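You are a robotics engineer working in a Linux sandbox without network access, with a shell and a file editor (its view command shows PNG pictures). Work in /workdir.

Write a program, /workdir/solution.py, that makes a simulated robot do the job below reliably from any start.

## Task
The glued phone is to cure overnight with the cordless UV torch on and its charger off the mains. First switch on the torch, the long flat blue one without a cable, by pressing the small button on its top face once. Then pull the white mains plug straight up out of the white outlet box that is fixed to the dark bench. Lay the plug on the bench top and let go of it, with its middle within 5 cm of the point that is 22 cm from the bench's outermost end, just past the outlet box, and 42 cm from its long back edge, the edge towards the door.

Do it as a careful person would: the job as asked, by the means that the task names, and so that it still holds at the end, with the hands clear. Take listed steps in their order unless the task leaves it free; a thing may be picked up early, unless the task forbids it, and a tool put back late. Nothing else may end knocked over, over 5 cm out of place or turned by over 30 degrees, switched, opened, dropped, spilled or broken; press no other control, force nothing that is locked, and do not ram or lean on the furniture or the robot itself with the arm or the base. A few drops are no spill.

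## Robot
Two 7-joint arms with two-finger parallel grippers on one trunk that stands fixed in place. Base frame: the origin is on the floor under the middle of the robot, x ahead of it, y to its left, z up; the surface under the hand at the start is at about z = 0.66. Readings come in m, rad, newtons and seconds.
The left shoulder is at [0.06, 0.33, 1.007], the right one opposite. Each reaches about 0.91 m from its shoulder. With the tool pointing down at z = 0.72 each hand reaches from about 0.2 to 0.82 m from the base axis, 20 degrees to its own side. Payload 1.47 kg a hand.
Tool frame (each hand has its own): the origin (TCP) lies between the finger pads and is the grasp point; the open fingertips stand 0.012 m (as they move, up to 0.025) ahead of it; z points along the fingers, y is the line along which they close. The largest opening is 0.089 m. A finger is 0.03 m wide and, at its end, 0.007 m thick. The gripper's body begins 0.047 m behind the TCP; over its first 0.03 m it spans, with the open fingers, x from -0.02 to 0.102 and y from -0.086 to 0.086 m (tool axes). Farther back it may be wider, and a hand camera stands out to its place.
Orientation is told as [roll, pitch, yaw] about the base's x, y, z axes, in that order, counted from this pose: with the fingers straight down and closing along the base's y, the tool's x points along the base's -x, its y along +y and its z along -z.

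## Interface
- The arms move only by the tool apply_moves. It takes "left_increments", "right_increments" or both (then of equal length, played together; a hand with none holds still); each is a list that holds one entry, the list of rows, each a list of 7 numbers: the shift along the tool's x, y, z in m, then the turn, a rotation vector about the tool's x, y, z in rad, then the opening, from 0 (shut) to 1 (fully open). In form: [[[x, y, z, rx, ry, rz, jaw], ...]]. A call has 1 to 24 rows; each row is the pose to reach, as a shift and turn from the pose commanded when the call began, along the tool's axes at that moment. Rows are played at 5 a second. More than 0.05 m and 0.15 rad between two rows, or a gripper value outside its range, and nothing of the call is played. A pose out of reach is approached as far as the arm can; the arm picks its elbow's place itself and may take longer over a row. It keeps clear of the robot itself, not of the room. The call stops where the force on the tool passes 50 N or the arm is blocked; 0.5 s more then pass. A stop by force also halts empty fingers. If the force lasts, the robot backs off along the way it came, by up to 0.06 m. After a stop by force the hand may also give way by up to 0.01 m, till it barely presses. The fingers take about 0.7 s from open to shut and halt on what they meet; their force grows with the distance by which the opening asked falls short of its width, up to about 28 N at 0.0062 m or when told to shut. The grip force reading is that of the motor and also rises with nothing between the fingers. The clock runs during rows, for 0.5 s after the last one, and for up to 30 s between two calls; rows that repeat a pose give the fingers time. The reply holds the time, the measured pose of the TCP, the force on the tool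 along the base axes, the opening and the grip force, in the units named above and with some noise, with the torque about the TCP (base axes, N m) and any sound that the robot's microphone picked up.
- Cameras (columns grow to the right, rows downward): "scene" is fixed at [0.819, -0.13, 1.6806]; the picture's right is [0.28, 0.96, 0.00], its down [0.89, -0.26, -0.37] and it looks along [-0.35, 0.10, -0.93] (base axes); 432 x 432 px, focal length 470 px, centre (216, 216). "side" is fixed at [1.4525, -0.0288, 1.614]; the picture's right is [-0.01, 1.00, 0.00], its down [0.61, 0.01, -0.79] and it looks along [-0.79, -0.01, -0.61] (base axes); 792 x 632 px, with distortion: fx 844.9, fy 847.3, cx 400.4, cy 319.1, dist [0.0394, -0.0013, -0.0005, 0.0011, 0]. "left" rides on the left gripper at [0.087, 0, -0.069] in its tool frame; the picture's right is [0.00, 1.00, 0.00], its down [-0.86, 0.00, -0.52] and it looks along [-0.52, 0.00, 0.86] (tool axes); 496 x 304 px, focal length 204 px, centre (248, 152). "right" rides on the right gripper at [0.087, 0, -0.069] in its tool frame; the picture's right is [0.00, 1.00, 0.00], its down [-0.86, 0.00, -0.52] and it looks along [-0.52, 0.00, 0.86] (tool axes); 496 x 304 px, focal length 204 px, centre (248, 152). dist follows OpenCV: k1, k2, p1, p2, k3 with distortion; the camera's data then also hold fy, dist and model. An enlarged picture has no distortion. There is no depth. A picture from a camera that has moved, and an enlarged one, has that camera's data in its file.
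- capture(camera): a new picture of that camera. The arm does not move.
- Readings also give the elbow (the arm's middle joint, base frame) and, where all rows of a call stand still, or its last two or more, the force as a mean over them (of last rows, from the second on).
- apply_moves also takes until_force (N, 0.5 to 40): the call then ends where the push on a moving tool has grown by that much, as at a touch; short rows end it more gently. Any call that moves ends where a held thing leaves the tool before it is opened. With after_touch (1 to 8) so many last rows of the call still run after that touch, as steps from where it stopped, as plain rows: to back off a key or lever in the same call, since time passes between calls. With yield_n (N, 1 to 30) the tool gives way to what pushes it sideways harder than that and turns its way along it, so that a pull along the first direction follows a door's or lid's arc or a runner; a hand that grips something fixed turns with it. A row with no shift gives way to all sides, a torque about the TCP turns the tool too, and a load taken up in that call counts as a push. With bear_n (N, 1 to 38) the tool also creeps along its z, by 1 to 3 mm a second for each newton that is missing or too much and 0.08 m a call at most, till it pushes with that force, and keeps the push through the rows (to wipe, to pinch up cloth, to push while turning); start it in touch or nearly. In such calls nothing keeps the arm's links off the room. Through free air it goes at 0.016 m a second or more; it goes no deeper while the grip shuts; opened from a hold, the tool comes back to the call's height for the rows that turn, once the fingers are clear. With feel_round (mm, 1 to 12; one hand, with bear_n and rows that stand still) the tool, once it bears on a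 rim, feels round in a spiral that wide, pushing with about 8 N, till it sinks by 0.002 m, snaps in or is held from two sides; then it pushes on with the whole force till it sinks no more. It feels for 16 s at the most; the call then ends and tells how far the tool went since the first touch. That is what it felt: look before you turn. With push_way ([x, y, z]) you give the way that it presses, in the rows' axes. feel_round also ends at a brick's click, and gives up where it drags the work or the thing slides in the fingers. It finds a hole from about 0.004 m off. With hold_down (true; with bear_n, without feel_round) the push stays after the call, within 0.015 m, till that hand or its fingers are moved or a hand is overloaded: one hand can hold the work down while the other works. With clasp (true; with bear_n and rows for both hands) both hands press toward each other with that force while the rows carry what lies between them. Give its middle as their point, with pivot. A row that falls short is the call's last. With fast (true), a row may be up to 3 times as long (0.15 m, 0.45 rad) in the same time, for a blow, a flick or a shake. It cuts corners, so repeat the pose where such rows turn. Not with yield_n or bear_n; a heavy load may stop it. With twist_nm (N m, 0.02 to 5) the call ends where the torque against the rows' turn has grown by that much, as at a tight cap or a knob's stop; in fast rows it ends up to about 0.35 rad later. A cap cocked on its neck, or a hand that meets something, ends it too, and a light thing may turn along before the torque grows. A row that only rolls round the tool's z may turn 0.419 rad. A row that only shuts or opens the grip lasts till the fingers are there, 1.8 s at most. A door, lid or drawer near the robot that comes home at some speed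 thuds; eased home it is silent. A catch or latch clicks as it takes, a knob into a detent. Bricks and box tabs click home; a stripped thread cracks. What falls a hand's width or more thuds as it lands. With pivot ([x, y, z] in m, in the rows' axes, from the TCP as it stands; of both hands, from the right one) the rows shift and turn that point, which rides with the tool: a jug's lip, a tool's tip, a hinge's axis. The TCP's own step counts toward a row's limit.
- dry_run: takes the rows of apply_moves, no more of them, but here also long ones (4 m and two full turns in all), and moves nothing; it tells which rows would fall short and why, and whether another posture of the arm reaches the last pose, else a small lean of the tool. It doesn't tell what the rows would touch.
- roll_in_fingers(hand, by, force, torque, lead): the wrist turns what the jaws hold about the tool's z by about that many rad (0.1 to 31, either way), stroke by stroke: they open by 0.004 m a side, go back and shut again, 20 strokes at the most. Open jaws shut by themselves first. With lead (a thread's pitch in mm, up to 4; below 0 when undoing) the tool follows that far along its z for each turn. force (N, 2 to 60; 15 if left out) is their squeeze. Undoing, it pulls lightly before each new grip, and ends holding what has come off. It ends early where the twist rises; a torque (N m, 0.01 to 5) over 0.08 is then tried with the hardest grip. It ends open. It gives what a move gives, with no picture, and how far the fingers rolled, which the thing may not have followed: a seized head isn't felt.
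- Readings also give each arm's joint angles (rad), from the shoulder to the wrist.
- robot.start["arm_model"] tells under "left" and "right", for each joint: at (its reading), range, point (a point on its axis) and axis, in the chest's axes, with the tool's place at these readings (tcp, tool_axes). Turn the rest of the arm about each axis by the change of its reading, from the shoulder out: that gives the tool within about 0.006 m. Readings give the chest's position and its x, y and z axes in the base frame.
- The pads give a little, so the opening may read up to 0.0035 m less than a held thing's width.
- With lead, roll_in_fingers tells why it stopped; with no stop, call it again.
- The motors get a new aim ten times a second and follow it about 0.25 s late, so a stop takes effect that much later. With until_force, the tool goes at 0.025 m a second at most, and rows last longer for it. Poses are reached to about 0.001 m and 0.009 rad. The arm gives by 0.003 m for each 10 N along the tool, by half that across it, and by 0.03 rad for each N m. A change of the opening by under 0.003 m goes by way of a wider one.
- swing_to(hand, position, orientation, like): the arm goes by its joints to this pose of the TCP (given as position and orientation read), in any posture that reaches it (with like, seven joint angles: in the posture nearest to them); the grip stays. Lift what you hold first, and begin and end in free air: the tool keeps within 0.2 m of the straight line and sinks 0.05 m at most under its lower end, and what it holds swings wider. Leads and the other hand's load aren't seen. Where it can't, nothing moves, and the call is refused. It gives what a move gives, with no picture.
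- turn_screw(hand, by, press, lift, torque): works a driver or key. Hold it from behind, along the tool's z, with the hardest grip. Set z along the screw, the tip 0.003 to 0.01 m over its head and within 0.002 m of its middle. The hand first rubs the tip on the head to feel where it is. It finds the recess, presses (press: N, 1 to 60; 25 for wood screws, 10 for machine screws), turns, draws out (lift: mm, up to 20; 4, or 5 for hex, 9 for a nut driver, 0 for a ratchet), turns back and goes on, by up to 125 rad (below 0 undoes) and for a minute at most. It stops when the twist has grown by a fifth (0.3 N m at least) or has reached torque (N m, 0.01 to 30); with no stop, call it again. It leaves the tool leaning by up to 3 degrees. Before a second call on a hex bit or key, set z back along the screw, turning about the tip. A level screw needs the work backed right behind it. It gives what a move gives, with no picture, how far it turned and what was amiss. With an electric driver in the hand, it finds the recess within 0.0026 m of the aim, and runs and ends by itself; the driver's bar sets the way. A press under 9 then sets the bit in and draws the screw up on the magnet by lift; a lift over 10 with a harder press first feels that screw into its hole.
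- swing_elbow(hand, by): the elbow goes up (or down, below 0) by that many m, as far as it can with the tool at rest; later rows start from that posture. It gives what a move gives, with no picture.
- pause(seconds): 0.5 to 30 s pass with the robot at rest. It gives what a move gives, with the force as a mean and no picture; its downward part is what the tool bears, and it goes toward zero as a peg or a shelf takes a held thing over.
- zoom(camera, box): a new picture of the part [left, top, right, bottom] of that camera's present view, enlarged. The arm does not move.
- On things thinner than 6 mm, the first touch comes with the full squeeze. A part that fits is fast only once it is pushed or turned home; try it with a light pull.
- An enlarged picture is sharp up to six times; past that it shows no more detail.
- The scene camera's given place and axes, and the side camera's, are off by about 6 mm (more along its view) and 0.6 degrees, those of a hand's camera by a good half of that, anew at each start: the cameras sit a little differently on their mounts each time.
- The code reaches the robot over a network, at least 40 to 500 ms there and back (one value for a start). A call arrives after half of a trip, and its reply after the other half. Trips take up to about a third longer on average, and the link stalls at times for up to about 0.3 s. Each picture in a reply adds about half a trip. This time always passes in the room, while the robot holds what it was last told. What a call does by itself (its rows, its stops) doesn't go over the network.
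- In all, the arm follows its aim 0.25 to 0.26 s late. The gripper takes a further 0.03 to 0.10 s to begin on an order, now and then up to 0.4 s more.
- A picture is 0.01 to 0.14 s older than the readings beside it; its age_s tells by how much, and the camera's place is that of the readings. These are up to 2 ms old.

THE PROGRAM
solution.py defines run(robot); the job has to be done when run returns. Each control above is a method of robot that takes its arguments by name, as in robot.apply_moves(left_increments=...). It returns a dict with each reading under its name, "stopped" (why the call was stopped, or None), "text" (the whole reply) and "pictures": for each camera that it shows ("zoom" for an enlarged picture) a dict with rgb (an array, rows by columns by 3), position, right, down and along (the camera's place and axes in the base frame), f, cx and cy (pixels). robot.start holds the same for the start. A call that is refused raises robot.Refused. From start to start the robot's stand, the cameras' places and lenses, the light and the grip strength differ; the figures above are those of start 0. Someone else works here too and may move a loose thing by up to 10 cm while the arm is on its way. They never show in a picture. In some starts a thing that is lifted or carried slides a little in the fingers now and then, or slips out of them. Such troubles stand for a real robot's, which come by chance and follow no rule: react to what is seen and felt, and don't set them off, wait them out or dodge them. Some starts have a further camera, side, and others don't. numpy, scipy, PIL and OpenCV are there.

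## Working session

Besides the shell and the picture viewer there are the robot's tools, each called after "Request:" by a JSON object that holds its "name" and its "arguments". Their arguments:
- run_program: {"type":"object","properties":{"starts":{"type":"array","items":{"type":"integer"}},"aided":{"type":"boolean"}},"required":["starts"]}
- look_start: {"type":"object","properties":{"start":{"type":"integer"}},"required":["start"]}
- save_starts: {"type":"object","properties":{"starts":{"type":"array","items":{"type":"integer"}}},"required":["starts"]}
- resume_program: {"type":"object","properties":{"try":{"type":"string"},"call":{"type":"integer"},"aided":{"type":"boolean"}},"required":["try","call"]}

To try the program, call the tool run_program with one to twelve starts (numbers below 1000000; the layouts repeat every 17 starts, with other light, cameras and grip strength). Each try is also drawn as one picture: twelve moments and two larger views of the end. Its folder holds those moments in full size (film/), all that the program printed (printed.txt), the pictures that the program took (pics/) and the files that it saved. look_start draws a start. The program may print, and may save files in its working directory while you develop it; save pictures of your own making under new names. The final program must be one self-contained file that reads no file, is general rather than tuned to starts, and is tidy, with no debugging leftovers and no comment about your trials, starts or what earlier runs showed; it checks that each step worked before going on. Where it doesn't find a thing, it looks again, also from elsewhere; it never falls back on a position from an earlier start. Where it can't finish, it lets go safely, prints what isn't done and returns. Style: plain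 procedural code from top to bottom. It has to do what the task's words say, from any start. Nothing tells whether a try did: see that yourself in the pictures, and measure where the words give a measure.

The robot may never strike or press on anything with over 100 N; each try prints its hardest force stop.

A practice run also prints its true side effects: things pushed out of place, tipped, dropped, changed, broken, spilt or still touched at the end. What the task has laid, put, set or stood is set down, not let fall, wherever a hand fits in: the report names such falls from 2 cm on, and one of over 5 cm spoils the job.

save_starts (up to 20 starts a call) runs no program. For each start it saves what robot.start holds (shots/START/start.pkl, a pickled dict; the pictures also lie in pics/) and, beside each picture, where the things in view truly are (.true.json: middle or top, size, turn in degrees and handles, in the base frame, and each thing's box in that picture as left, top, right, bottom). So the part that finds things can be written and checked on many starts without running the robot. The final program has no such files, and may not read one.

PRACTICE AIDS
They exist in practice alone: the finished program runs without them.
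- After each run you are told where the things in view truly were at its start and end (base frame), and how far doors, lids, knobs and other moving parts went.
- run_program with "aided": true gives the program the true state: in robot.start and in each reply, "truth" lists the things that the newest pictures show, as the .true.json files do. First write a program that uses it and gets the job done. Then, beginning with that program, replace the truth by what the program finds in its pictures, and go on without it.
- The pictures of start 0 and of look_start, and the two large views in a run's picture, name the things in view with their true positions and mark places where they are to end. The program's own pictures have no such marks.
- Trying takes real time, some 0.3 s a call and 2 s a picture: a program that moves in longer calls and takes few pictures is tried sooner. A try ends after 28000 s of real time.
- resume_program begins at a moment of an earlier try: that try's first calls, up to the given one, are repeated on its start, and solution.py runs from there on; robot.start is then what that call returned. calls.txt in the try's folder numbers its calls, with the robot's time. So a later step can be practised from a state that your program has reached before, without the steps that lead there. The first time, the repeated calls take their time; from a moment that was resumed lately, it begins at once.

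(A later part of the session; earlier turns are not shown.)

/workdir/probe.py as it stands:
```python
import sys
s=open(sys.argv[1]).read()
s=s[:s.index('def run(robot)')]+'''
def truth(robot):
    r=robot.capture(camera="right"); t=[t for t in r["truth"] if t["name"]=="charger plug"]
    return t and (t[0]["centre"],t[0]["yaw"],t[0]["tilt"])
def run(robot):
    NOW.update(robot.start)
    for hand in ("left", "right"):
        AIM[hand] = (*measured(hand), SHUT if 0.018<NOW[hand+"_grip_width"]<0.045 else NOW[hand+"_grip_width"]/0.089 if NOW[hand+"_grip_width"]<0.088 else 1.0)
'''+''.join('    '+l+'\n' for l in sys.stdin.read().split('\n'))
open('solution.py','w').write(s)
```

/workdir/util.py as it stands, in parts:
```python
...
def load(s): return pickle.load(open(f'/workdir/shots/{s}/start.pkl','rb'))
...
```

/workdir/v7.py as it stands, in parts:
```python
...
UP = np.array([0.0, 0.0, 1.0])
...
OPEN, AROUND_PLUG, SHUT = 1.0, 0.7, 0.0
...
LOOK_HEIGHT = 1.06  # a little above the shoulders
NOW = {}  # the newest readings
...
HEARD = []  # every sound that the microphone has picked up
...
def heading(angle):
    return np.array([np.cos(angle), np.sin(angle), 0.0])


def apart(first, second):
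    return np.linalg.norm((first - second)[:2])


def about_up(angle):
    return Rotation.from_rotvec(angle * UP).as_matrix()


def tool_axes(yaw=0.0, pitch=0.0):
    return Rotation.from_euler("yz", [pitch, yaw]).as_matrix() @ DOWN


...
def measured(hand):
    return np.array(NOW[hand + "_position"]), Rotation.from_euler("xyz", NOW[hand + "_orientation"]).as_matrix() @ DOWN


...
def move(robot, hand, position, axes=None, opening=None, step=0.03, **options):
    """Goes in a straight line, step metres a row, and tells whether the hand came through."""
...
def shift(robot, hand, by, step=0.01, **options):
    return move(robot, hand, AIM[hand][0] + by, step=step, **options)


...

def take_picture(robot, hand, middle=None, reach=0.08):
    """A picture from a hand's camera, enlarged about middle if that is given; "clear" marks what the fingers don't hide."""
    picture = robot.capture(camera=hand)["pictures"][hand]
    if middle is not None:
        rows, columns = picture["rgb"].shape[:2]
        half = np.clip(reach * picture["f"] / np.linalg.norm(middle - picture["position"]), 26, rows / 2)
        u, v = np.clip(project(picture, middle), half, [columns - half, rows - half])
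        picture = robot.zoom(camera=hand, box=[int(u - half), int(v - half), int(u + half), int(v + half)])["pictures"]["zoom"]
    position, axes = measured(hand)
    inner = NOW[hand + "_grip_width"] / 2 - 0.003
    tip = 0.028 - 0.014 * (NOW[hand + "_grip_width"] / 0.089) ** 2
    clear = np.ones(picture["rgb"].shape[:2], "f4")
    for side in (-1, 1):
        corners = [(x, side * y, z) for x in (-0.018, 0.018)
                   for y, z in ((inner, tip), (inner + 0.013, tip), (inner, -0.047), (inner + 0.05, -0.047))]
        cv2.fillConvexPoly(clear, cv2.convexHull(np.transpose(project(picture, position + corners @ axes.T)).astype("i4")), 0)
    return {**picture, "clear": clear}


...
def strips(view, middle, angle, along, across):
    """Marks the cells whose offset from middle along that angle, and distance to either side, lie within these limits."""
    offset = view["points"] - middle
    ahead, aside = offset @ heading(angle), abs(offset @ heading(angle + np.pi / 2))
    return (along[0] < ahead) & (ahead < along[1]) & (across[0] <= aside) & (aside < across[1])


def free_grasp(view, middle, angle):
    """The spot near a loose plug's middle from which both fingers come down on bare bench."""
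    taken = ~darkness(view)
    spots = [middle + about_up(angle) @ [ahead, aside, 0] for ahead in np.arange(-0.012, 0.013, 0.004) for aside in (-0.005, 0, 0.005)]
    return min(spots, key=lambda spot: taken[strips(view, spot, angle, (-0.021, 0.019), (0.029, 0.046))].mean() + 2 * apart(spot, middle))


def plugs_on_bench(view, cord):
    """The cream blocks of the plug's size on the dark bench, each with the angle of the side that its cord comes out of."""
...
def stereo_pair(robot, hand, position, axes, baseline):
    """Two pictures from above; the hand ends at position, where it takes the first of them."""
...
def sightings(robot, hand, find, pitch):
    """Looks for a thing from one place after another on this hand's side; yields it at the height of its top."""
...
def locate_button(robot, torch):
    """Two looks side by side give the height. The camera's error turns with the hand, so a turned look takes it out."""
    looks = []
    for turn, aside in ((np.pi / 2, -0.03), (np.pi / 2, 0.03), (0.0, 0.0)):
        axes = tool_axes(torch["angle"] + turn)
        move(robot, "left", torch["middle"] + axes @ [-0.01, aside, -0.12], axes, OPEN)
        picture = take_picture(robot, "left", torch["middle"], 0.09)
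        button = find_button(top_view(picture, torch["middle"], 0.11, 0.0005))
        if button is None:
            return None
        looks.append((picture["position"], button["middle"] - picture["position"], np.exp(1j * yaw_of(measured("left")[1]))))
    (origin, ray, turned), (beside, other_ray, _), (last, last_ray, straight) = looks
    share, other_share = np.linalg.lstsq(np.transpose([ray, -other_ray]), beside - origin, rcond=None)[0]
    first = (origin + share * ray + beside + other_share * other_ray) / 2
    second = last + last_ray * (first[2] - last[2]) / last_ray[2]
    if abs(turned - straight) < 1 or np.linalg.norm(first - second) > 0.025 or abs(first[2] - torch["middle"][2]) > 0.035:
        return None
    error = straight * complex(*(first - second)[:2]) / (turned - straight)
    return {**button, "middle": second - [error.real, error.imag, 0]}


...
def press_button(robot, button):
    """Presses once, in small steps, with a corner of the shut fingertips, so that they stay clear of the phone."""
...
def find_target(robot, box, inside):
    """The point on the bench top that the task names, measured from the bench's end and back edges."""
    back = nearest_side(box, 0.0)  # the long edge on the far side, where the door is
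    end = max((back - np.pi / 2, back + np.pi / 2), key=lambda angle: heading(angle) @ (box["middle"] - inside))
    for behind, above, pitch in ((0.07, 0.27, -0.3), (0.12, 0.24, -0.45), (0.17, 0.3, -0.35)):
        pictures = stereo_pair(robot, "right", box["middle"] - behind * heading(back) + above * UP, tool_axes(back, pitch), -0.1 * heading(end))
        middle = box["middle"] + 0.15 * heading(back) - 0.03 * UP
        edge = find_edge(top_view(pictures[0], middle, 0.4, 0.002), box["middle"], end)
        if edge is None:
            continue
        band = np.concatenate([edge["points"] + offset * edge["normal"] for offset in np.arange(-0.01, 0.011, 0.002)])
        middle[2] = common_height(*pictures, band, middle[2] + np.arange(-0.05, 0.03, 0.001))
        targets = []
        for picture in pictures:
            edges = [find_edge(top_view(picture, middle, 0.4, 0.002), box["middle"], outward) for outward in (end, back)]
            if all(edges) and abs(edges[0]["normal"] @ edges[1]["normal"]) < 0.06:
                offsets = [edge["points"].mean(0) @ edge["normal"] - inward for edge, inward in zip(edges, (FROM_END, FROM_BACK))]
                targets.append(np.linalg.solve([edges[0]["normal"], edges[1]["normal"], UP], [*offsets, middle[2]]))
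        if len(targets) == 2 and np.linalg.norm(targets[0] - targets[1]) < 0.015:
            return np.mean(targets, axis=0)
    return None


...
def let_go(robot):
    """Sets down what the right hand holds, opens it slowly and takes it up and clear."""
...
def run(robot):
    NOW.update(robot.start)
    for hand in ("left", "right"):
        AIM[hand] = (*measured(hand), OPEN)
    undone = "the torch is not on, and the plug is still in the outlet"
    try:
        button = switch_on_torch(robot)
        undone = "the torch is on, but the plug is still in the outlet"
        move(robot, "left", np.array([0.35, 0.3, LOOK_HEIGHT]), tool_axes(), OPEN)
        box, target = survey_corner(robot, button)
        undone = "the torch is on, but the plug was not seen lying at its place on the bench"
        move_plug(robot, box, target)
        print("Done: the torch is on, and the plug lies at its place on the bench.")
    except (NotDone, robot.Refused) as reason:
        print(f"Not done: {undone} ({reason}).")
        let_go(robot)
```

Request:
{"name": "run_program", "arguments": {"starts": [201,202,204,205,206,207,210,211], "aided": true}}

```text
start 201: the program ran to its end; ended at 140 s after 57 calls; force stops 0; side effects: none; picture: runs/029_start201/film.png
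truly, at the start (base frame, m): uv torch button middle [0.47, 0.123, 0.786], slid to -0.0 (shut 0.0, open 0.002); charger plug middle [0.705, -0.25, 0.802], turned -90.0 degrees; steel spudger middle [0.448, 0.041, 0.804], turned 121.0 degrees; red backing film middle [0.415, 0.16, 0.77], turned -90.0 degrees; dirty usb cable middle [0.404, 0.183, 0.771]; brown usb-c plug middle [0.445, 0.132, 0.769], turned -76.0 degrees; uv curing torch middle [0.485, 0.11, 0.776], turned -79.0 degrees; round opening pick middle [0.395, 0.15, 0.77], turned -90.0 degrees; rubber band middle [0.554, 0.139, 0.791], turned -101.0 degrees; smartphone middle [0.556, 0.155, 0.791], turned -99.0 degrees; flux tin middle [0.503, 0.254, 0.786], turned -90.0 degrees; contact eraser middle [0.516, 0.223, 0.773], turned -90.0 degrees; gold usb plug middle [0.426, 0.033, 0.78], turned -85.0 degrees; green screwdriver middle [0.447, 0.056, 0.765], turned -83.0 degrees; cleaning toothbrush middle [0.535, 0.246, 0.777], turned -73.0 degrees; blue bit holder middle [0.396, 0.061, 0.763], turned -71.0 degrees
truly, at the end (base frame, m): uv torch button middle [0.47, 0.123, 0.786], slid to -0.0 (shut 0.0, open 0.002); charger plug middle [0.635, -0.134, 0.781], turned -30.0 degrees; charger cord middle [0.558, -0.104, 0.778]; white usb-a plug middle [0.649, -0.012, 0.764], turned -117.0 degrees; dead board middle [0.73, -0.12, 0.761], turned -84.0 degrees; cleaning rag middle [0.598, 0.024, 0.764]; donor board middle [0.73, -0.05, 0.761], turned -87.0 degrees; usb charger middle [0.481, 0.018, 0.781], turned -85.0 degrees; white usb plug middle [0.43, -0.008, 0.78], turned -85.0 degrees; wire offcut middle [0.561, 0.062, 0.762], turned -90.0 degrees; steel spudger middle [0.448, 0.041, 0.804],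 turned 121.0 degrees; wire offcut middle [0.594, 0.075, 0.764], turned -153.0 degrees; cream usb plug middle [0.428, 0.011, 0.78], turned -85.0 degrees; pull tab middle [0.553, 0.091, 0.767], turned -90.0 degrees; gold usb plug middle [0.426, 0.033, 0.78], turned -85.0 degrees; flex strip middle [0.367, -0.051, 0.76], turned -90.0 degrees
truly, parts that move: uv torch button slides from 0 (shut) to 2 (open) mm: -0 at the start, -0 to -0 on the way, -0 at the end; tweezer leaf turns from 0 (shut) to 10 (open) degrees: -0 at the start, -0 to -0 on the way, -0 at the end
target [ 0.633 -0.137  0.75 ]
moved
  seen [0.628, -0.092, 0.793] 266 T ([0.626, -0.092, 0.781], -5.0, 10)
The plug is 4.5 cm from its place.
  seen [0.638, -0.134, 0.793] 243 T ([0.635, -0.134, 0.781], -30.0, 15)

start 202: the program ran to its end; ended at 126 s after 59 calls; force stops 0; side effects: none; picture: runs/029_start202/film.png
truly, at the start (base frame, m): uv torch button middle [0.47, 0.173, 0.786], slid to -0.0 (shut 0.0, open 0.002); charger plug middle [0.705, -0.2, 0.802], turned -90.0 degrees; steel spudger middle [0.448, 0.091, 0.804], turned 121.0 degrees; gold usb plug middle [0.426, 0.083, 0.78], turned -85.0 degrees; cream usb plug middle [0.428, 0.061, 0.78], turned -85.0 degrees; white usb plug middle [0.43, 0.042, 0.78], turned -85.0 degrees; glue tube middle [0.342, 0.088, 0.775], turned -93.0 degrees; blue bit holder middle [0.396, 0.111, 0.763], turned -71.0 degrees; usb charger middle [0.481, 0.068, 0.781], turned -85.0 degrees; black usb-c plug middle [0.361, 0.112, 0.763], turned -86.0 degrees; green screwdriver middle [0.447, 0.106, 0.765], turned -83.0 degrees; cable tag middle [0.345, 0.105, 0.762], turned -90.0 degrees; gold usb-c plug middle [0.338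, 0.053, 0.763], turned -96.0 degrees; foil scrap middle [0.417, 0.07, 0.761], turned -90.0 degrees; uv curing torch middle [0.485, 0.16, 0.776], turned -79.0 degrees; charger cord middle [0.596, -0.067, 0.78]
truly, at the end (base frame, m): uv torch button middle [0.47, 0.173, 0.786], slid to -0.0 (shut 0.0, open 0.002); charger plug middle [0.625, -0.089, 0.781], turned -21.0 degrees; charger cord middle [0.559, -0.059, 0.773]; white usb-a plug middle [0.649, 0.038, 0.764], turned -117.0 degrees; dead board middle [0.73, -0.07, 0.761], turned -84.0 degrees; cleaning rag middle [0.598, 0.074, 0.764]; wire offcut middle [0.543, 0.076, 0.762], turned -90.0 degrees; usb charger middle [0.481, 0.068, 0.781], turned -85.0 degrees; donor board middle [0.73, 0.0, 0.761], turned -87.0 degrees; white usb plug middle [0.43, 0.042, 0.78], turned -85.0 degrees; steel spudger middle [0.448, 0.091, 0.804], turned 121.0 degrees; wire offcut middle [0.561, 0.112, 0.762], turned -90.0 degrees; cream usb plug middle [0.428, 0.061, 0.78], turned -85.0 degrees; wire offcut middle [0.594, 0.125, 0.764], turned -153.0 degrees; gold usb plug middle [0.426, 0.083, 0.78], turned -85.0 degrees; pull tab middle [0.553, 0.141, 0.767], turned -90.0 degrees
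truly, parts that move: uv torch button slides from 0 (shut) to 2 (open) mm: -0 at the start, -0 to -0 on the way, -0 at the end
target [ 0.621 -0.085  0.755]
dropped 0.4
The fingers have lost the plug; looking for it.
  seen [0.675, -0.158, 0.798] 208 T ([0.674, -0.158, 0.816], -63.0, 21)
The plug is 9.1 cm from its place.
  seen [0.629, -0.091, 0.798] 249 T ([0.625, -0.089, 0.781], -21.0, 2)

start 204: the program ran to its end; ended at 184 s after 73 calls; force stops 0; side effects: none; picture: runs/029_start204/film.png
truly, at the start (base frame, m): uv torch button middle [0.52, 0.173, 0.786], slid to -0.0 (shut 0.0, open 0.002); charger plug middle [0.755, -0.2, 0.802], turned -90.0 degrees; steel spudger middle [0.498, 0.091, 0.804], turned 121.0 degrees; round opening pick middle [0.445, 0.2, 0.77], turned -90.0 degrees; red backing film middle [0.465, 0.21, 0.77], turned -90.0 degrees; gold usb plug middle [0.476, 0.083, 0.78], turned -85.0 degrees; dirty usb cable middle [0.454, 0.233, 0.771]; brown usb-c plug middle [0.495, 0.182, 0.769], turned -76.0 degrees; glue tube middle [0.392, 0.088, 0.775], turned -93.0 degrees; uv curing torch middle [0.535, 0.16, 0.776], turned -79.0 degrees; blue bit holder middle [0.446, 0.111, 0.763], turned -71.0 degrees; black usb-c plug middle [0.411, 0.112, 0.763], turned -86.0 degrees; cream usb plug middle [0.478, 0.061, 0.78], turned -85.0 degrees; green screwdriver middle [0.497, 0.106, 0.765], turned -83.0 degrees; white usb plug middle [0.48, 0.042, 0.78], turned -85.0 degrees; usb charger middle [0.531, 0.068, 0.781], turned -85.0 degrees
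truly, at the end (base frame, m): uv torch button middle [0.52, 0.173, 0.786], slid to -0.0 (shut 0.0, open 0.002); charger plug middle [0.696, -0.094, 0.781], turned -22.0 degrees; charger cord middle [0.621, -0.06, 0.774]; dead board middle [0.78, -0.07, 0.761], turned -84.0 degrees; white usb-a plug middle [0.699, 0.038, 0.764], turned -117.0 degrees; donor board middle [0.78, 0.0, 0.761], turned -87.0 degrees; cleaning rag middle [0.648, 0.074, 0.764]; wire offcut middle [0.593, 0.076, 0.762], turned -90.0 degrees; usb charger middle [0.531, 0.068, 0.781], turned -85.0 degrees; white usb plug middle [0.48, 0.042, 0.78], turned -85.0 degrees; wire offcut middle [0.611, 0.112, 0.762], turned -90.0 degrees; steel spudger middle [0.498, 0.091, 0.804], turned 121.0 degrees; wire offcut middle [0.644, 0.125, 0.764], turned -153.0 degrees; cream usb plug middle [0.478, 0.061, 0.78], turned -85.0 degrees; soldering iron middle [0.367, 0.313, 0.776], turned -23.0 degrees; pull tab middle [0.603, 0.141, 0.767], turned -90.0 degrees
truly, parts that move: uv torch button slides from 0 (shut) to 2 (open) mm: -0 at the start, -0 to -0 on the way, -0 at the end; tweezer leaf turns from 0 (shut) to 10 (open) degrees: -0 at the start, -0 to -0 on the way, -0 at the end
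target [ 0.688 -0.087  0.758]
moved
  seen [0.758, -0.15, 0.826] 198 T ([0.759, -0.154, 0.813], -63.0, 30)
The plug is 9.4 cm from its place.
  seen [0.695, -0.091, 0.801] 248 T ([0.696, -0.094, 0.781], -22.0, 5)

start 205: the program ran to its end; ended at 221 s after 91 calls; force stops 0; side effects: none; picture: runs/029_start205/film.png
truly, at the start (base frame, m): uv torch button middle [0.47, 0.123, 0.786], slid to -0.0 (shut 0.0, open 0.002); charger plug middle [0.705, -0.25, 0.802], turned -90.0 degrees; steel spudger middle [0.448, 0.041, 0.804], turned 121.0 degrees; gold usb plug middle [0.426, 0.033, 0.78], turned -85.0 degrees; cream usb plug middle [0.428, 0.011, 0.78], turned -85.0 degrees; glue tube middle [0.342, 0.038, 0.775], turned -93.0 degrees; white usb plug middle [0.43, -0.008, 0.78], turned -85.0 degrees; usb charger middle [0.481, 0.018, 0.781], turned -85.0 degrees; blue bit holder middle [0.396, 0.061, 0.763], turned -71.0 degrees; green screwdriver middle [0.447, 0.056, 0.765], turned -83.0 degrees; black usb-c plug middle [0.361, 0.062, 0.763], turned -86.0 degrees; uv curing torch middle [0.485, 0.11, 0.776], turned -79.0 degrees; round opening pick middle [0.395, 0.15, 0.77], turned -90.0 degrees; cable tag middle [0.345, 0.055, 0.762], turned -90.0 degrees; brown usb-c plug middle [0.445, 0.132, 0.769], turned -76.0 degrees; red backing film middle [0.415, 0.16, 0.77], turned -90.0 degrees
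truly, at the end (base frame, m): uv torch button middle [0.47, 0.123, 0.786], slid to -0.0 (shut 0.0, open 0.002); charger plug middle [0.636, -0.137, 0.782], turned -16.0 degrees; charger cord middle [0.56, -0.108, 0.767]; white usb-a plug middle [0.649, -0.012, 0.764], turned -117.0 degrees; dead board middle [0.73, -0.12, 0.761], turned -84.0 degrees; cleaning rag middle [0.598, 0.024, 0.764]; donor board middle [0.73, -0.05, 0.761], turned -87.0 degrees; wire offcut middle [0.543, 0.026, 0.762], turned -90.0 degrees; usb charger middle [0.481, 0.018, 0.781], turned -85.0 degrees; white usb plug middle [0.43, -0.008, 0.78], turned -85.0 degrees; wire offcut middle [0.561, 0.062, 0.762], turned -90.0 degrees; steel spudger middle [0.448, 0.041, 0.804], turned 121.0 degrees; wire offcut middle [0.594, 0.075, 0.764], turned -153.0 degrees; cream usb plug middle [0.428, 0.011, 0.78], turned -85.0 degrees; pull tab middle [0.553, 0.091, 0.767], turned -90.0 degrees; gold usb plug middle [0.426, 0.033, 0.78], turned -85.0 degrees
truly, parts that move: uv torch button slides from 0 (shut) to 2 (open) mm: -0 at the start, -0 to -0 on the way, -0 at the end; tweezer leaf turns from 0 (shut) to 10 (open) degrees: -0 at the start, -0 to -0 on the way, -0 at the end
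target [ 0.627 -0.135  0.761]
dropped 0.49
The fingers have lost the plug; looking for it.
  seen [0.703, -0.255, 0.821] 180 T ([0.71, -0.248, 0.818], -75.0, 41)
The plug is 14.2 cm from its place.
  seen [0.648, -0.167, 0.804] 238 T ([0.647, -0.158, 0.782], -26.0, 31)
The plug is 3.8 cm from its place.
  seen [0.636, -0.145, 0.804] 252 T ([0.636, -0.137, 0.782], -16.0, 25)

start 206: the program ran to its end; ended at 122 s after 59 calls; force stops 0; side effects: none; picture: runs/029_start206/film.png
truly, at the start (base frame, m): uv torch button middle [0.47, 0.173, 0.786], slid to -0.0 (shut 0.0, open 0.002); charger plug middle [0.705, -0.2, 0.802], turned -90.0 degrees; steel spudger middle [0.448, 0.091, 0.804], turned 121.0 degrees; gold usb plug middle [0.426, 0.083, 0.78], turned -85.0 degrees; uv curing torch middle [0.485, 0.16, 0.776], turned -79.0 degrees; usb charger middle [0.481, 0.068, 0.781], turned -85.0 degrees; cream usb plug middle [0.428, 0.061, 0.78], turned -85.0 degrees; brown usb-c plug middle [0.445, 0.182, 0.769], turned -76.0 degrees; green screwdriver middle [0.447, 0.106, 0.765], turned -83.0 degrees; white usb plug middle [0.43, 0.042, 0.78], turned -85.0 degrees; rubber band middle [0.554, 0.189, 0.791], turned -101.0 degrees; blue bit holder middle [0.396, 0.111, 0.763], turned -71.0 degrees; red backing film middle [0.415, 0.21, 0.77], turned -90.0 degrees; round opening pick middle [0.395, 0.2, 0.77], turned -90.0 degrees; smartphone middle [0.556, 0.205, 0.791], turned -99.0 degrees; foil scrap middle [0.417, 0.07, 0.761], turned -90.0 degrees
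truly, at the end (base frame, m): uv torch button middle [0.47, 0.173, 0.786], slid to -0.0 (shut 0.0, open 0.002); charger plug middle [0.634, -0.077, 0.782], turned -17.0 degrees; charger cord middle [0.563, -0.057, 0.773]; white usb-a plug middle [0.649, 0.038, 0.764], turned -117.0 degrees; dead board middle [0.73, -0.07, 0.761], turned -84.0 degrees; cleaning rag middle [0.598, 0.074, 0.764]; donor board middle [0.73, 0.0, 0.761], turned -87.0 degrees; wire offcut middle [0.543, 0.076, 0.762], turned -90.0 degrees; usb charger middle [0.481, 0.068, 0.781], turned -85.0 degrees; white usb plug middle [0.43, 0.042, 0.78], turned -85.0 degrees; steel spudger middle [0.448, 0.091, 0.804], turned 121.0 degrees; wire offcut middle [0.561, 0.112, 0.762], turned -90.0 degrees; cream usb plug middle [0.428, 0.061, 0.78], turned -85.0 degrees; wire offcut middle [0.594, 0.125, 0.764], turned -153.0 degrees; gold usb plug middle [0.426, 0.083, 0.78], turned -85.0 degrees; pull tab middle [0.553, 0.141, 0.767], turned -90.0 degrees
truly, parts that move: uv torch button slides from 0 (shut) to 2 (open) mm: -0 at the start, -0 to -0 on the way, -0 at the end
target [ 0.634 -0.089  0.755]
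dropped 0.33
The fingers have lost the plug; looking for it.
  seen [0.673, -0.175, 0.798] 207 T ([0.682, -0.168, 0.819], -63.0, 23)
The plug is 9.4 cm from its place.
  seen [0.632, -0.08, 0.798] 254 T ([0.634, -0.077, 0.782], -17.0, 0)

start 207: the program ran to its end; ended at 250 s after 99 calls; force stops 0; side effects: none; picture: runs/029_start207/film.png
truly, at the start (base frame, m): uv torch button middle [0.52, 0.173, 0.786], slid to -0.0 (shut 0.0, open 0.002); charger plug middle [0.755, -0.2, 0.802], turned -90.0 degrees; steel spudger middle [0.498, 0.091, 0.804], turned 121.0 degrees; glue tube middle [0.392, 0.088, 0.775], turned -93.0 degrees; glue cap middle [0.334, 0.091, 0.767], turned -93.0 degrees; cable tag middle [0.395, 0.105, 0.762], turned -90.0 degrees; black usb-c plug middle [0.411, 0.112, 0.763], turned -86.0 degrees; gold usb plug middle [0.476, 0.083, 0.78], turned -85.0 degrees; round opening pick middle [0.445, 0.2, 0.77], turned -90.0 degrees; blue bit holder middle [0.446, 0.111, 0.763], turned -71.0 degrees; gold usb-c plug middle [0.388, 0.053, 0.763], turned -96.0 degrees; cream usb plug middle [0.478, 0.061, 0.78], turned -85.0 degrees; red backing film middle [0.465, 0.21, 0.77], turned -90.0 degrees; white usb plug middle [0.48, 0.042, 0.78], turned -85.0 degrees; green screwdriver middle [0.497, 0.106, 0.765], turned -83.0 degrees; dirty usb cable middle [0.454, 0.233, 0.771]
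truly, at the end (base frame, m): uv torch button middle [0.52, 0.173, 0.786], slid to -0.0 (shut 0.0, open 0.002); charger plug middle [0.672, -0.092, 0.781], turned -21.0 degrees; charger cord middle [0.605, -0.059, 0.774]; white usb-a plug middle [0.699, 0.038, 0.764], turned -117.0 degrees; dead board middle [0.78, -0.07, 0.761], turned -84.0 degrees; cleaning rag middle [0.648, 0.074, 0.764]; wire offcut middle [0.593, 0.076, 0.762], turned -90.0 degrees; usb charger middle [0.531, 0.068, 0.781], turned -85.0 degrees; donor board middle [0.78, 0.0, 0.761], turned -87.0 degrees; white usb plug middle [0.48, 0.042, 0.78], turned -85.0 degrees; steel spudger middle [0.498, 0.091, 0.804], turned 121.0 degrees; wire offcut middle [0.611, 0.112, 0.762], turned -90.0 degrees; cream usb plug middle [0.478, 0.061, 0.78], turned -85.0 degrees; wire offcut middle [0.644, 0.125, 0.764], turned -153.0 degrees; gold usb plug middle [0.476, 0.083, 0.78], turned -85.0 degrees; pull tab middle [0.603, 0.141, 0.767], turned -90.0 degrees
truly, parts that move: uv torch button slides from 0 (shut) to 2 (open) mm: -0 at the start, -0 to -0 on the way, -0 at the end; tweezer leaf turns from 0 (shut) to 10 (open) degrees: -0 at the start, -0 to -0 on the way, -0 at the end
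target [ 0.674 -0.088  0.756]
dropped 0.58
The fingers have lost the plug; looking for it.
  seen [0.74, -0.128, 0.799] 243 T ([0.737, -0.135, 0.796], -32.0, 62)
The plug is 7.7 cm from its place.
The fingers have lost the plug; looking for it.
  seen [0.808, -0.123, 0.799] 215 T ([0.804, -0.124, 0.781], -53.0, 14)
The plug is 13.8 cm from its place.
  seen [0.705, -0.127, 0.799] 225 T ([0.703, -0.127, 0.781], -44.0, 5)
The plug is 4.9 cm from its place.
  seen [0.674, -0.092, 0.799] 249 T ([0.672, -0.092, 0.781], -21.0, 3)

start 210: the program ran to its end; ended at 151 s after 64 calls; force stops 0; side effects: none; picture: runs/029_start210/film.png
truly, at the start (base frame, m): uv torch button middle [0.52, 0.173, 0.786], slid to -0.0 (shut 0.0, open 0.002); charger plug middle [0.755, -0.2, 0.802], turned -90.0 degrees; steel spudger middle [0.498, 0.091, 0.804], turned 121.0 degrees; gold usb plug middle [0.476, 0.083, 0.78], turned -85.0 degrees; cream usb plug middle [0.478, 0.061, 0.78], turned -85.0 degrees; white usb plug middle [0.48, 0.042, 0.78], turned -85.0 degrees; glue tube middle [0.392, 0.088, 0.775], turned -93.0 degrees; usb charger middle [0.531, 0.068, 0.781], turned -85.0 degrees; green screwdriver middle [0.497, 0.106, 0.765], turned -83.0 degrees; blue bit holder middle [0.446, 0.111, 0.763], turned -71.0 degrees; uv curing torch middle [0.535, 0.16, 0.776], turned -79.0 degrees; black usb-c plug middle [0.411, 0.112, 0.763], turned -86.0 degrees; round opening pick middle [0.445, 0.2, 0.77], turned -90.0 degrees; brown usb-c plug middle [0.495, 0.182, 0.769], turned -76.0 degrees; cable tag middle [0.395, 0.105, 0.762], turned -90.0 degrees; red backing film middle [0.465, 0.21, 0.77], turned -90.0 degrees
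truly, at the end (base frame, m): uv torch button middle [0.52, 0.173, 0.786], slid to -0.0 (shut 0.0, open 0.002); charger plug middle [0.682, -0.092, 0.781], turned -20.0 degrees; charger cord middle [0.611, -0.06, 0.773]; white usb-a plug middle [0.699, 0.038, 0.764], turned -117.0 degrees; dead board middle [0.78, -0.07, 0.761], turned -84.0 degrees; cleaning rag middle [0.648, 0.074, 0.764]; donor board middle [0.78, 0.0, 0.761], turned -87.0 degrees; wire offcut middle [0.593, 0.076, 0.762], turned -90.0 degrees; usb charger middle [0.531, 0.068, 0.781], turned -85.0 degrees; white usb plug middle [0.48, 0.042, 0.78], turned -85.0 degrees; wire offcut middle [0.611, 0.112, 0.762], turned -90.0 degrees; steel spudger middle [0.498, 0.091, 0.804], turned 121.0 degrees; wire offcut middle [0.644, 0.125, 0.764], turned -153.0 degrees; cream usb plug middle [0.478, 0.061, 0.78], turned -85.0 degrees; pull tab middle [0.603, 0.141, 0.767], turned -90.0 degrees; gold usb plug middle [0.476, 0.083, 0.78], turned -85.0 degrees
truly, parts that move: uv torch button slides from 0 (shut) to 2 (open) mm: -0 at the start, -0 to -0 on the way, -0 at the end; tweezer leaf turns from 0 (shut) to 10 (open) degrees: -0 at the start, -0 to -0 on the way, -0 at the end
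target [ 0.685 -0.089  0.758]
moved
  seen [0.769, -0.12, 0.801] 225 T ([0.771, -0.123, 0.781], -46.0, 9)
The plug is 9.0 cm from its place.
  seen [0.678, -0.09, 0.801] 249 T ([0.682, -0.092, 0.781], -20.0, 2)

start 211: the program ran to its end; ended at 146 s after 62 calls; force stops 0; side effects: none; picture: runs/029_start211/film.png
truly, at the start (base frame, m): uv torch button middle [0.47, 0.123, 0.786], slid to -0.0 (shut 0.0, open 0.002); charger plug middle [0.705, -0.25, 0.802], turned -90.0 degrees; steel spudger middle [0.448, 0.041, 0.804], turned 121.0 degrees; gold usb plug middle [0.426, 0.033, 0.78], turned -85.0 degrees; cream usb plug middle [0.428, 0.011, 0.78], turned -85.0 degrees; glue tube middle [0.342, 0.038, 0.775], turned -93.0 degrees; white usb plug middle [0.43, -0.008, 0.78], turned -85.0 degrees; usb charger middle [0.481, 0.018, 0.781], turned -85.0 degrees; blue bit holder middle [0.396, 0.061, 0.763], turned -71.0 degrees; green screwdriver middle [0.447, 0.056, 0.765], turned -83.0 degrees; black usb-c plug middle [0.361, 0.062, 0.763], turned -86.0 degrees; uv curing torch middle [0.485, 0.11, 0.776], turned -79.0 degrees; cable tag middle [0.345, 0.055, 0.762], turned -90.0 degrees; round opening pick middle [0.395, 0.15, 0.77], turned -90.0 degrees; brown usb-c plug middle [0.445, 0.132, 0.769], turned -76.0 degrees; red backing film middle [0.415, 0.16, 0.77], turned -90.0 degrees
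truly, at the end (base frame, m): uv torch button middle [0.47, 0.123, 0.786], slid to -0.0 (shut 0.0, open 0.002); charger plug middle [0.644, -0.156, 0.781], turned -28.0 degrees; charger cord middle [0.563, -0.112, 0.774]; dead board middle [0.734, -0.132, 0.761], turned -73.0 degrees; white usb-a plug middle [0.649, -0.012, 0.764], turned -117.0 degrees; donor board middle [0.73, -0.05, 0.761], turned -87.0 degrees; cleaning rag middle [0.598, 0.024, 0.764]; wire offcut middle [0.543, 0.026, 0.762], turned -90.0 degrees; usb charger middle [0.481, 0.018, 0.781], turned -85.0 degrees; wire offcut middle [0.561, 0.062, 0.762], turned -90.0 degrees; white usb plug middle [0.43, -0.008, 0.78], turned -85.0 degrees; wire offcut middle [0.594, 0.075, 0.764], turned -153.0 degrees; steel spudger middle [0.448, 0.041, 0.804], turned 121.0 degrees; cream usb plug middle [0.428, 0.011, 0.78], turned -85.0 degrees; pull tab middle [0.553, 0.091, 0.767], turned -90.0 degrees; phone cell middle [0.74, 0.06, 0.763], turned -94.0 degrees
truly, parts that move: uv torch button slides from 0 (shut) to 2 (open) mm: -0 at the start, -0 to -0 on the way, -0 at the end; tweezer leaf turns from 0 (shut) to 10 (open) degrees: -0 at the start, -0 to -0 on the way, -0 at the end
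target [ 0.638 -0.142  0.749]
moved
  seen [0.705, -0.105, 0.792] 263 T ([0.702, -0.105, 0.781], -9.0, 3)
The plug is 7.6 cm from its place.
  seen [0.646, -0.155, 0.792] 243 T ([0.644, -0.156, 0.781], -28.0, 3)
```

```bash
cd /workdir && cp v7.py solution.py && python - <<'E'
import pickle,glob,numpy as np, solution as S
from scipy.spatial.transform import Rotation
for f in sorted(glob.glob('shots/*/start.pkl'))[:40]:
    s=pickle.load(open(f,'rb')); S.NOW.update(s)
    p,a=S.measured('right'); pic=s['pictures']['right']
    al=a.T@pic['along']
    print(f.split('/')[1],(a.T@(pic['position']-p)).round(3),round(np.arctan2(-al[0],al[2]),2),round(pic['f']),pic['rgb'].shape[:2],list(s['pictures']))
E
python -m pyflakes solution.py 2>&1 | head; awk 'length>135{print FILENAME": "FNR": "length}' solution.py; wc -l solution.py
```

```text
0 [ 0.086 -0.    -0.069] 0.54 204 (304, 496) ['scene', 'right', 'left', 'side']
1 [ 0.087 -0.    -0.069] 0.54 204 (304, 496) ['scene', 'right', 'left', 'side']
10 [ 0.087  0.    -0.069] 0.54 204 (304, 496) ['scene', 'right', 'left', 'side']
11 [ 0.087  0.    -0.069] 0.54 204 (304, 496) ['scene', 'right', 'left', 'side']
12 [ 0.087  0.    -0.069] 0.54 204 (304, 496) ['scene', 'right', 'left', 'side']
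13 [ 0.086  0.    -0.069] 0.54 204 (304, 496) ['scene', 'right', 'left', 'side']
14 [ 0.087 -0.    -0.069] 0.54 204 (304, 496) ['scene', 'right', 'left', 'side']
15 [ 0.087 -0.    -0.069] 0.54 204 (304, 496) ['scene', 'right', 'left', 'side']
16 [ 0.086  0.    -0.069] 0.54 204 (304, 496) ['scene', 'right', 'left', 'side']
2 [ 0.087  0.    -0.069] 0.54 204 (304, 496) ['scene', 'right', 'left', 'side']
3 [ 0.087 -0.    -0.069] 0.54 204 (304, 496) ['scene', 'right', 'left', 'side']
4 [ 0.087  0.    -0.069] 0.54 204 (304, 496) ['scene', 'right', 'left', 'side']
5 [ 0.087 -0.    -0.069] 0.54 204 (304, 496) ['scene', 'right', 'left', 'side']
6 [ 0.086 -0.    -0.069] 0.54 204 (304, 496) ['scene', 'right', 'left', 'side']
7 [ 0.087  0.    -0.069] 0.54 204 (304, 496) ['scene', 'right', 'left', 'side']
8 [ 0.087  0.    -0.069] 0.54 204 (304, 496) ['scene', 'right', 'left', 'side']
9 [ 0.087  0.    -0.069] 0.54 204 (304, 496) ['scene', 'right', 'left', 'side']
python3.13: No module named pyflakes
solution.py: 304: 138
solution.py: 442: 144
579 solution.py
```

```bash
cd /workdir && python - <<'E'
s=open('v7.py').read()
def rep(a,b):
    global s
    assert s.count(a)==1,a
    s=s.replace(a,b)
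rep('''def take_picture(robot, hand, middle=None, reach=0.08):''','''def take_picture(robot, hand, middle=None):''')
rep('''np.clip(reach * picture["f"]''','''np.clip(0.09 * picture["f"]''')
rep('''take_picture(robot, "left", torch["middle"], 0.09)''','''take_picture(robot, "left", torch["middle"])''')
rep('''    spots = [middle + about_up(angle) @ [ahead, aside, 0] for ahead in np.arange(-0.012, 0.013, 0.004) for aside in (-0.005, 0, 0.005)]
    return min(spots, key=lambda spot: taken[strips(view, spot, angle, (-0.021, 0.019), (0.029, 0.046))].mean() + 2 * apart(spot, middle))
''','''    spots = [middle + about_up(angle) @ [ahead, aside, 0]
             for ahead in np.arange(-0.012, 0.013, 0.004) for aside in (-0.005, 0, 0.005)]
    return min(spots, key=lambda spot: taken[strips(view, spot, angle, (-0.021, 0.019), (0.029, 0.046))].mean()
               + 2 * apart(spot, middle))
''')
rep('''        pictures = stereo_pair(robot, "right", box["middle"] - behind * heading(back) + above * UP, tool_axes(back, pitch), -0.1 * heading(end))
''','''        spot = box["middle"] - behind * heading(back) + above * UP
        pictures = stereo_pair(robot, "right", spot, tool_axes(back, pitch), -0.1 * heading(end))
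''')
rep('''        print(f"Not done: {undone} ({reason}).")
        let_go(robot)''','''        print(f"Not done: {undone} ({reason}).")
        shift(robot, "left", 0.05 * UP)
        let_go(robot)''')
open('v8.py','w').write(s)
E
python probe.py v8.py <<'E'
T=np.array([t for t in robot.start["truth"] if t["name"]=="uv torch button"][0]["centre"])
P=np.array([t for t in robot.start["truth"] if t["name"]=="charger plug"][0]["centre"])
n=0
for torch in sightings(robot,"left",find_torch,0.0):
    b=locate_button(robot,torch); n+=1
    print("torch",b and (1000*(b["middle"]-T)).round().tolist())
    if b and n==1:
        off=np.array([-0.02,0.05,0]); press_button(robot,{**b,"middle":b["middle"]+off,"points":b["points"]+off}); print("false press",HEARD)
press_button(robot,b); print(HEARD)
move(robot, "left", np.array([0.35, 0.3, LOOK_HEIGHT]), tool_axes(), OPEN)
for box in sightings(robot,"right",find_outlet,-0.3):
    t=find_target(robot,box,T)
    print("box",(1000*(box["middle"]-P)).round().tolist(),round(np.degrees(box["angle"])),t is not None and (1000*(t-P-[-0.077,0.111,-0.042])).round().tolist())
E
```

```text
(no output)
```

Request:
{"name": "run_program", "arguments": {"starts": [201,202,204], "aided": true}}

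```text
start 201: the program ran to its end; ended at 176 s after 134 calls; force stops 0; side effects: none; picture: runs/030_start201/film.png
truly, at the start (base frame, m): uv torch button middle [0.47, 0.123, 0.786], slid to -0.0 (shut 0.0, open 0.002); charger plug middle [0.705, -0.25, 0.802], turned -90.0 degrees; steel spudger middle [0.448, 0.041, 0.804], turned 121.0 degrees; red backing film middle [0.415, 0.16, 0.77], turned -90.0 degrees; dirty usb cable middle [0.404, 0.183, 0.771]; brown usb-c plug middle [0.445, 0.132, 0.769], turned -76.0 degrees; uv curing torch middle [0.485, 0.11, 0.776], turned -79.0 degrees; round opening pick middle [0.395, 0.15, 0.77], turned -90.0 degrees; rubber band middle [0.554, 0.139, 0.791], turned -101.0 degrees; smartphone middle [0.556, 0.155, 0.791], turned -99.0 degrees; flux tin middle [0.503, 0.254, 0.786], turned -90.0 degrees; contact eraser middle [0.516, 0.223, 0.773], turned -90.0 degrees; gold usb plug middle [0.426, 0.033, 0.78], turned -85.0 degrees; green screwdriver middle [0.447, 0.056, 0.765], turned -83.0 degrees; cleaning toothbrush middle [0.535, 0.246, 0.777], turned -73.0 degrees; blue bit holder middle [0.396, 0.061, 0.763], turned -71.0 degrees
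truly, at the end (base frame, m): uv torch button middle [0.47, 0.123, 0.786], slid to -0.0 (shut 0.0, open 0.002); charger plug middle [0.705, -0.25, 0.802], turned -90.0 degrees; soldering iron middle [0.317, 0.263, 0.776], turned -23.0 degrees; sim holder middle [0.35, 0.374, 0.772], turned -83.0 degrees; phone main board middle [0.372, 0.383, 0.771], turned -83.0 degrees; charger cord middle [0.596, -0.117, 0.78]; soldering mat middle [0.464, 0.322, 0.768], turned -83.0 degrees; dirty usb cable middle [0.404, 0.183, 0.771]; red rubbing stone middle [0.493, 0.281, 0.776], turned -82.0 degrees; flux tin middle [0.503, 0.254, 0.786], turned -90.0 degrees; keypad phone board middle [0.483, 0.346, 0.771], turned -30.0 degrees; tweezer leaf middle [0.353, 0.451, 0.775], turned to -0.0 degrees (shut 0.0, open 10.0); red backing film middle [0.415, 0.16, 0.77], turned -90.0 degrees; round opening pick middle [0.395, 0.15, 0.77], turned -90.0 degrees; steel tweezers middle [0.361, 0.448, 0.775], turned 166.0 degrees; dead board middle [0.73, -0.12, 0.761], turned -84.0 degrees
truly, parts that move: uv torch button slides from 0 (shut) to 2 (open) mm: -0 at the start, -0 to 1.5 on the way, -0 at the end; tweezer leaf turns from 0 (shut) to 10 (open) degrees: -0 at the start, -0 to -0 on the way, -0 at the end; meter max button slides from 0 (shut) to 2 (open) mm: -0 at the start, -0 to -0 on the way, -0 at the end
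torch [-1.0, -0.0, -3.0]
false press []
torch [-1.0, -0.0, -2.0]
torch [-1.0, -0.0, -3.0]
torch [-1.0, -0.0, -2.0]
['click']
box [-3.0, 2.0, -19.0] 180 [-1.0, 4.0, -6.0]
box [-4.0, 2.0, -19.0] 180 [3.0, 2.0, -9.0]
box [4.0, 1.0, -18.0] 180 [2.0, 2.0, -8.0]
box [-6.0, 6.0, -13.0] 180 [2.0, 1.0, -8.0]

start 202: the program ran to its end; ended at 196 s after 145 calls; force stops 0; side effects: none; picture: runs/030_start202/film.png
truly, at the start (base frame, m): uv torch button middle [0.47, 0.173, 0.786], slid to -0.0 (shut 0.0, open 0.002); charger plug middle [0.705, -0.2, 0.802], turned -90.0 degrees; steel spudger middle [0.448, 0.091, 0.804], turned 121.0 degrees; gold usb plug middle [0.426, 0.083, 0.78], turned -85.0 degrees; cream usb plug middle [0.428, 0.061, 0.78], turned -85.0 degrees; white usb plug middle [0.43, 0.042, 0.78], turned -85.0 degrees; glue tube middle [0.342, 0.088, 0.775], turned -93.0 degrees; blue bit holder middle [0.396, 0.111, 0.763], turned -71.0 degrees; usb charger middle [0.481, 0.068, 0.781], turned -85.0 degrees; black usb-c plug middle [0.361, 0.112, 0.763], turned -86.0 degrees; green screwdriver middle [0.447, 0.106, 0.765], turned -83.0 degrees; cable tag middle [0.345, 0.105, 0.762], turned -90.0 degrees; gold usb-c plug middle [0.338, 0.053, 0.763], turned -96.0 degrees; foil scrap middle [0.417, 0.07, 0.761], turned -90.0 degrees; uv curing torch middle [0.485, 0.16, 0.776], turned -79.0 degrees; charger cord middle [0.596, -0.067, 0.78]
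truly, at the end (base frame, m): uv torch button middle [0.47, 0.173, 0.786], slid to -0.0 (shut 0.0, open 0.002); charger plug middle [0.705, -0.2, 0.802], turned -90.0 degrees; soldering iron middle [0.317, 0.313, 0.776], turned -23.0 degrees; dirty usb cable middle [0.404, 0.233, 0.771]; charger cord middle [0.596, -0.067, 0.78]; red backing film middle [0.415, 0.21, 0.77], turned -90.0 degrees; round opening pick middle [0.395, 0.2, 0.77], turned -90.0 degrees; shield can middle [0.374, 0.416, 0.772], turned -83.0 degrees; sim holder middle [0.35, 0.424, 0.772], turned -83.0 degrees; flux tin middle [0.503, 0.304, 0.786], turned -90.0 degrees; phone main board middle [0.372, 0.433, 0.771], turned -83.0 degrees; red rubbing stone middle [0.493, 0.331, 0.776], turned -82.0 degrees; soldering mat middle [0.464, 0.372, 0.768], turned -83.0 degrees; brown usb-c plug middle [0.445, 0.182, 0.769], turned -76.0 degrees; keypad phone board middle [0.483, 0.396, 0.771], turned -30.0 degrees; contact eraser middle [0.516, 0.273, 0.773], turned -90.0 degrees
truly, parts that move: uv torch button slides from 0 (shut) to 2 (open) mm: -0 at the start, -0 to 1.5 on the way, -0 at the end; tweezer leaf turns from 0 (shut) to 10 (open) degrees: -0 at the start, -0 to -0 on the way, -0 at the end
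torch [-0.0, -2.0, -0.0]
false press []
torch [-0.0, -1.0, -1.0]
torch [0.0, -2.0, 1.0]
torch [0.0, -2.0, 1.0]
torch [-0.0, -1.0, -0.0]
['click', 'click']
box [-12.0, 3.0, -15.0] 180 [-1.0, 1.0, -8.0]
box [-10.0, 1.0, -16.0] 180 [-5.0, 2.0, -6.0]
box [-13.0, -2.0, -14.0] 180 [-1.0, 3.0, -8.0]
box [-11.0, 2.0, -16.0] 180 [-6.0, 2.0, -5.0]

start 204: the program ran to its end; ended at 268 s after 151 calls; force stops 0; side effects: none; picture: runs/030_start204/film.png
truly, at the start (base frame, m): uv torch button middle [0.52, 0.173, 0.786], slid to -0.0 (shut 0.0, open 0.002); charger plug middle [0.755, -0.2, 0.802], turned -90.0 degrees; steel spudger middle [0.498, 0.091, 0.804], turned 121.0 degrees; round opening pick middle [0.445, 0.2, 0.77], turned -90.0 degrees; red backing film middle [0.465, 0.21, 0.77], turned -90.0 degrees; gold usb plug middle [0.476, 0.083, 0.78], turned -85.0 degrees; dirty usb cable middle [0.454, 0.233, 0.771]; brown usb-c plug middle [0.495, 0.182, 0.769], turned -76.0 degrees; glue tube middle [0.392, 0.088, 0.775], turned -93.0 degrees; uv curing torch middle [0.535, 0.16, 0.776], turned -79.0 degrees; blue bit holder middle [0.446, 0.111, 0.763], turned -71.0 degrees; black usb-c plug middle [0.411, 0.112, 0.763], turned -86.0 degrees; cream usb plug middle [0.478, 0.061, 0.78], turned -85.0 degrees; green screwdriver middle [0.497, 0.106, 0.765], turned -83.0 degrees; white usb plug middle [0.48, 0.042, 0.78], turned -85.0 degrees; usb charger middle [0.531, 0.068, 0.781], turned -85.0 degrees
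truly, at the end (base frame, m): uv torch button middle [0.52, 0.173, 0.786], slid to -0.0 (shut 0.0, open 0.002); charger plug middle [0.755, -0.2, 0.802], turned -90.0 degrees; soldering iron middle [0.367, 0.313, 0.776], turned -23.0 degrees; charger cord middle [0.646, -0.067, 0.78]; dirty usb cable middle [0.454, 0.233, 0.771]; sim holder middle [0.4, 0.424, 0.772], turned -83.0 degrees; round opening pick middle [0.445, 0.2, 0.77], turned -90.0 degrees; red backing film middle [0.465, 0.21, 0.77], turned -90.0 degrees; phone main board middle [0.422, 0.432, 0.771], turned -83.0 degrees; dead board middle [0.78, -0.07, 0.761], turned -84.0 degrees; soldering mat middle [0.514, 0.372, 0.768], turned -83.0 degrees; flux tin middle [0.553, 0.304, 0.786], turned -90.0 degrees; red rubbing stone middle [0.543, 0.331, 0.776], turned -82.0 degrees; brown usb-c plug middle [0.495, 0.182, 0.769], turned -76.0 degrees; tweezer leaf middle [0.403, 0.501, 0.775], turned to -0.0 degrees (shut 0.0, open 10.0); keypad phone board middle [0.533, 0.396, 0.771], turned -30.0 degrees
truly, parts that move: uv torch button slides from 0 (shut) to 2 (open) mm: -0 at the start, -0 to 1.5 on the way, -0 at the end; tweezer leaf turns from 0 (shut) to 10 (open) degrees: -0 at the start, -0 to -0 on the way, -0 at the end
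torch [0.0, -1.0, 4.0]
false press []
torch [1.0, -1.0, 4.0]
torch [0.0, -1.0, 4.0]
torch [1.0, -1.0, 5.0]
torch [0.0, -1.0, 4.0]
['click']
box [-11.0, -1.0, -2.0] 180 [12.0, 1.0, -3.0]
box [-6.0, -2.0, -8.0] 180 [11.0, 2.0, -2.0]
box [-6.0, 1.0, -3.0] 180 [12.0, 1.0, -3.0]
box [4.0, -6.0, -7.0] 177 [12.0, 1.0, -3.0]
box [-2.0, 0.0, -13.0] 180 [11.0, 2.0, -2.0]
```

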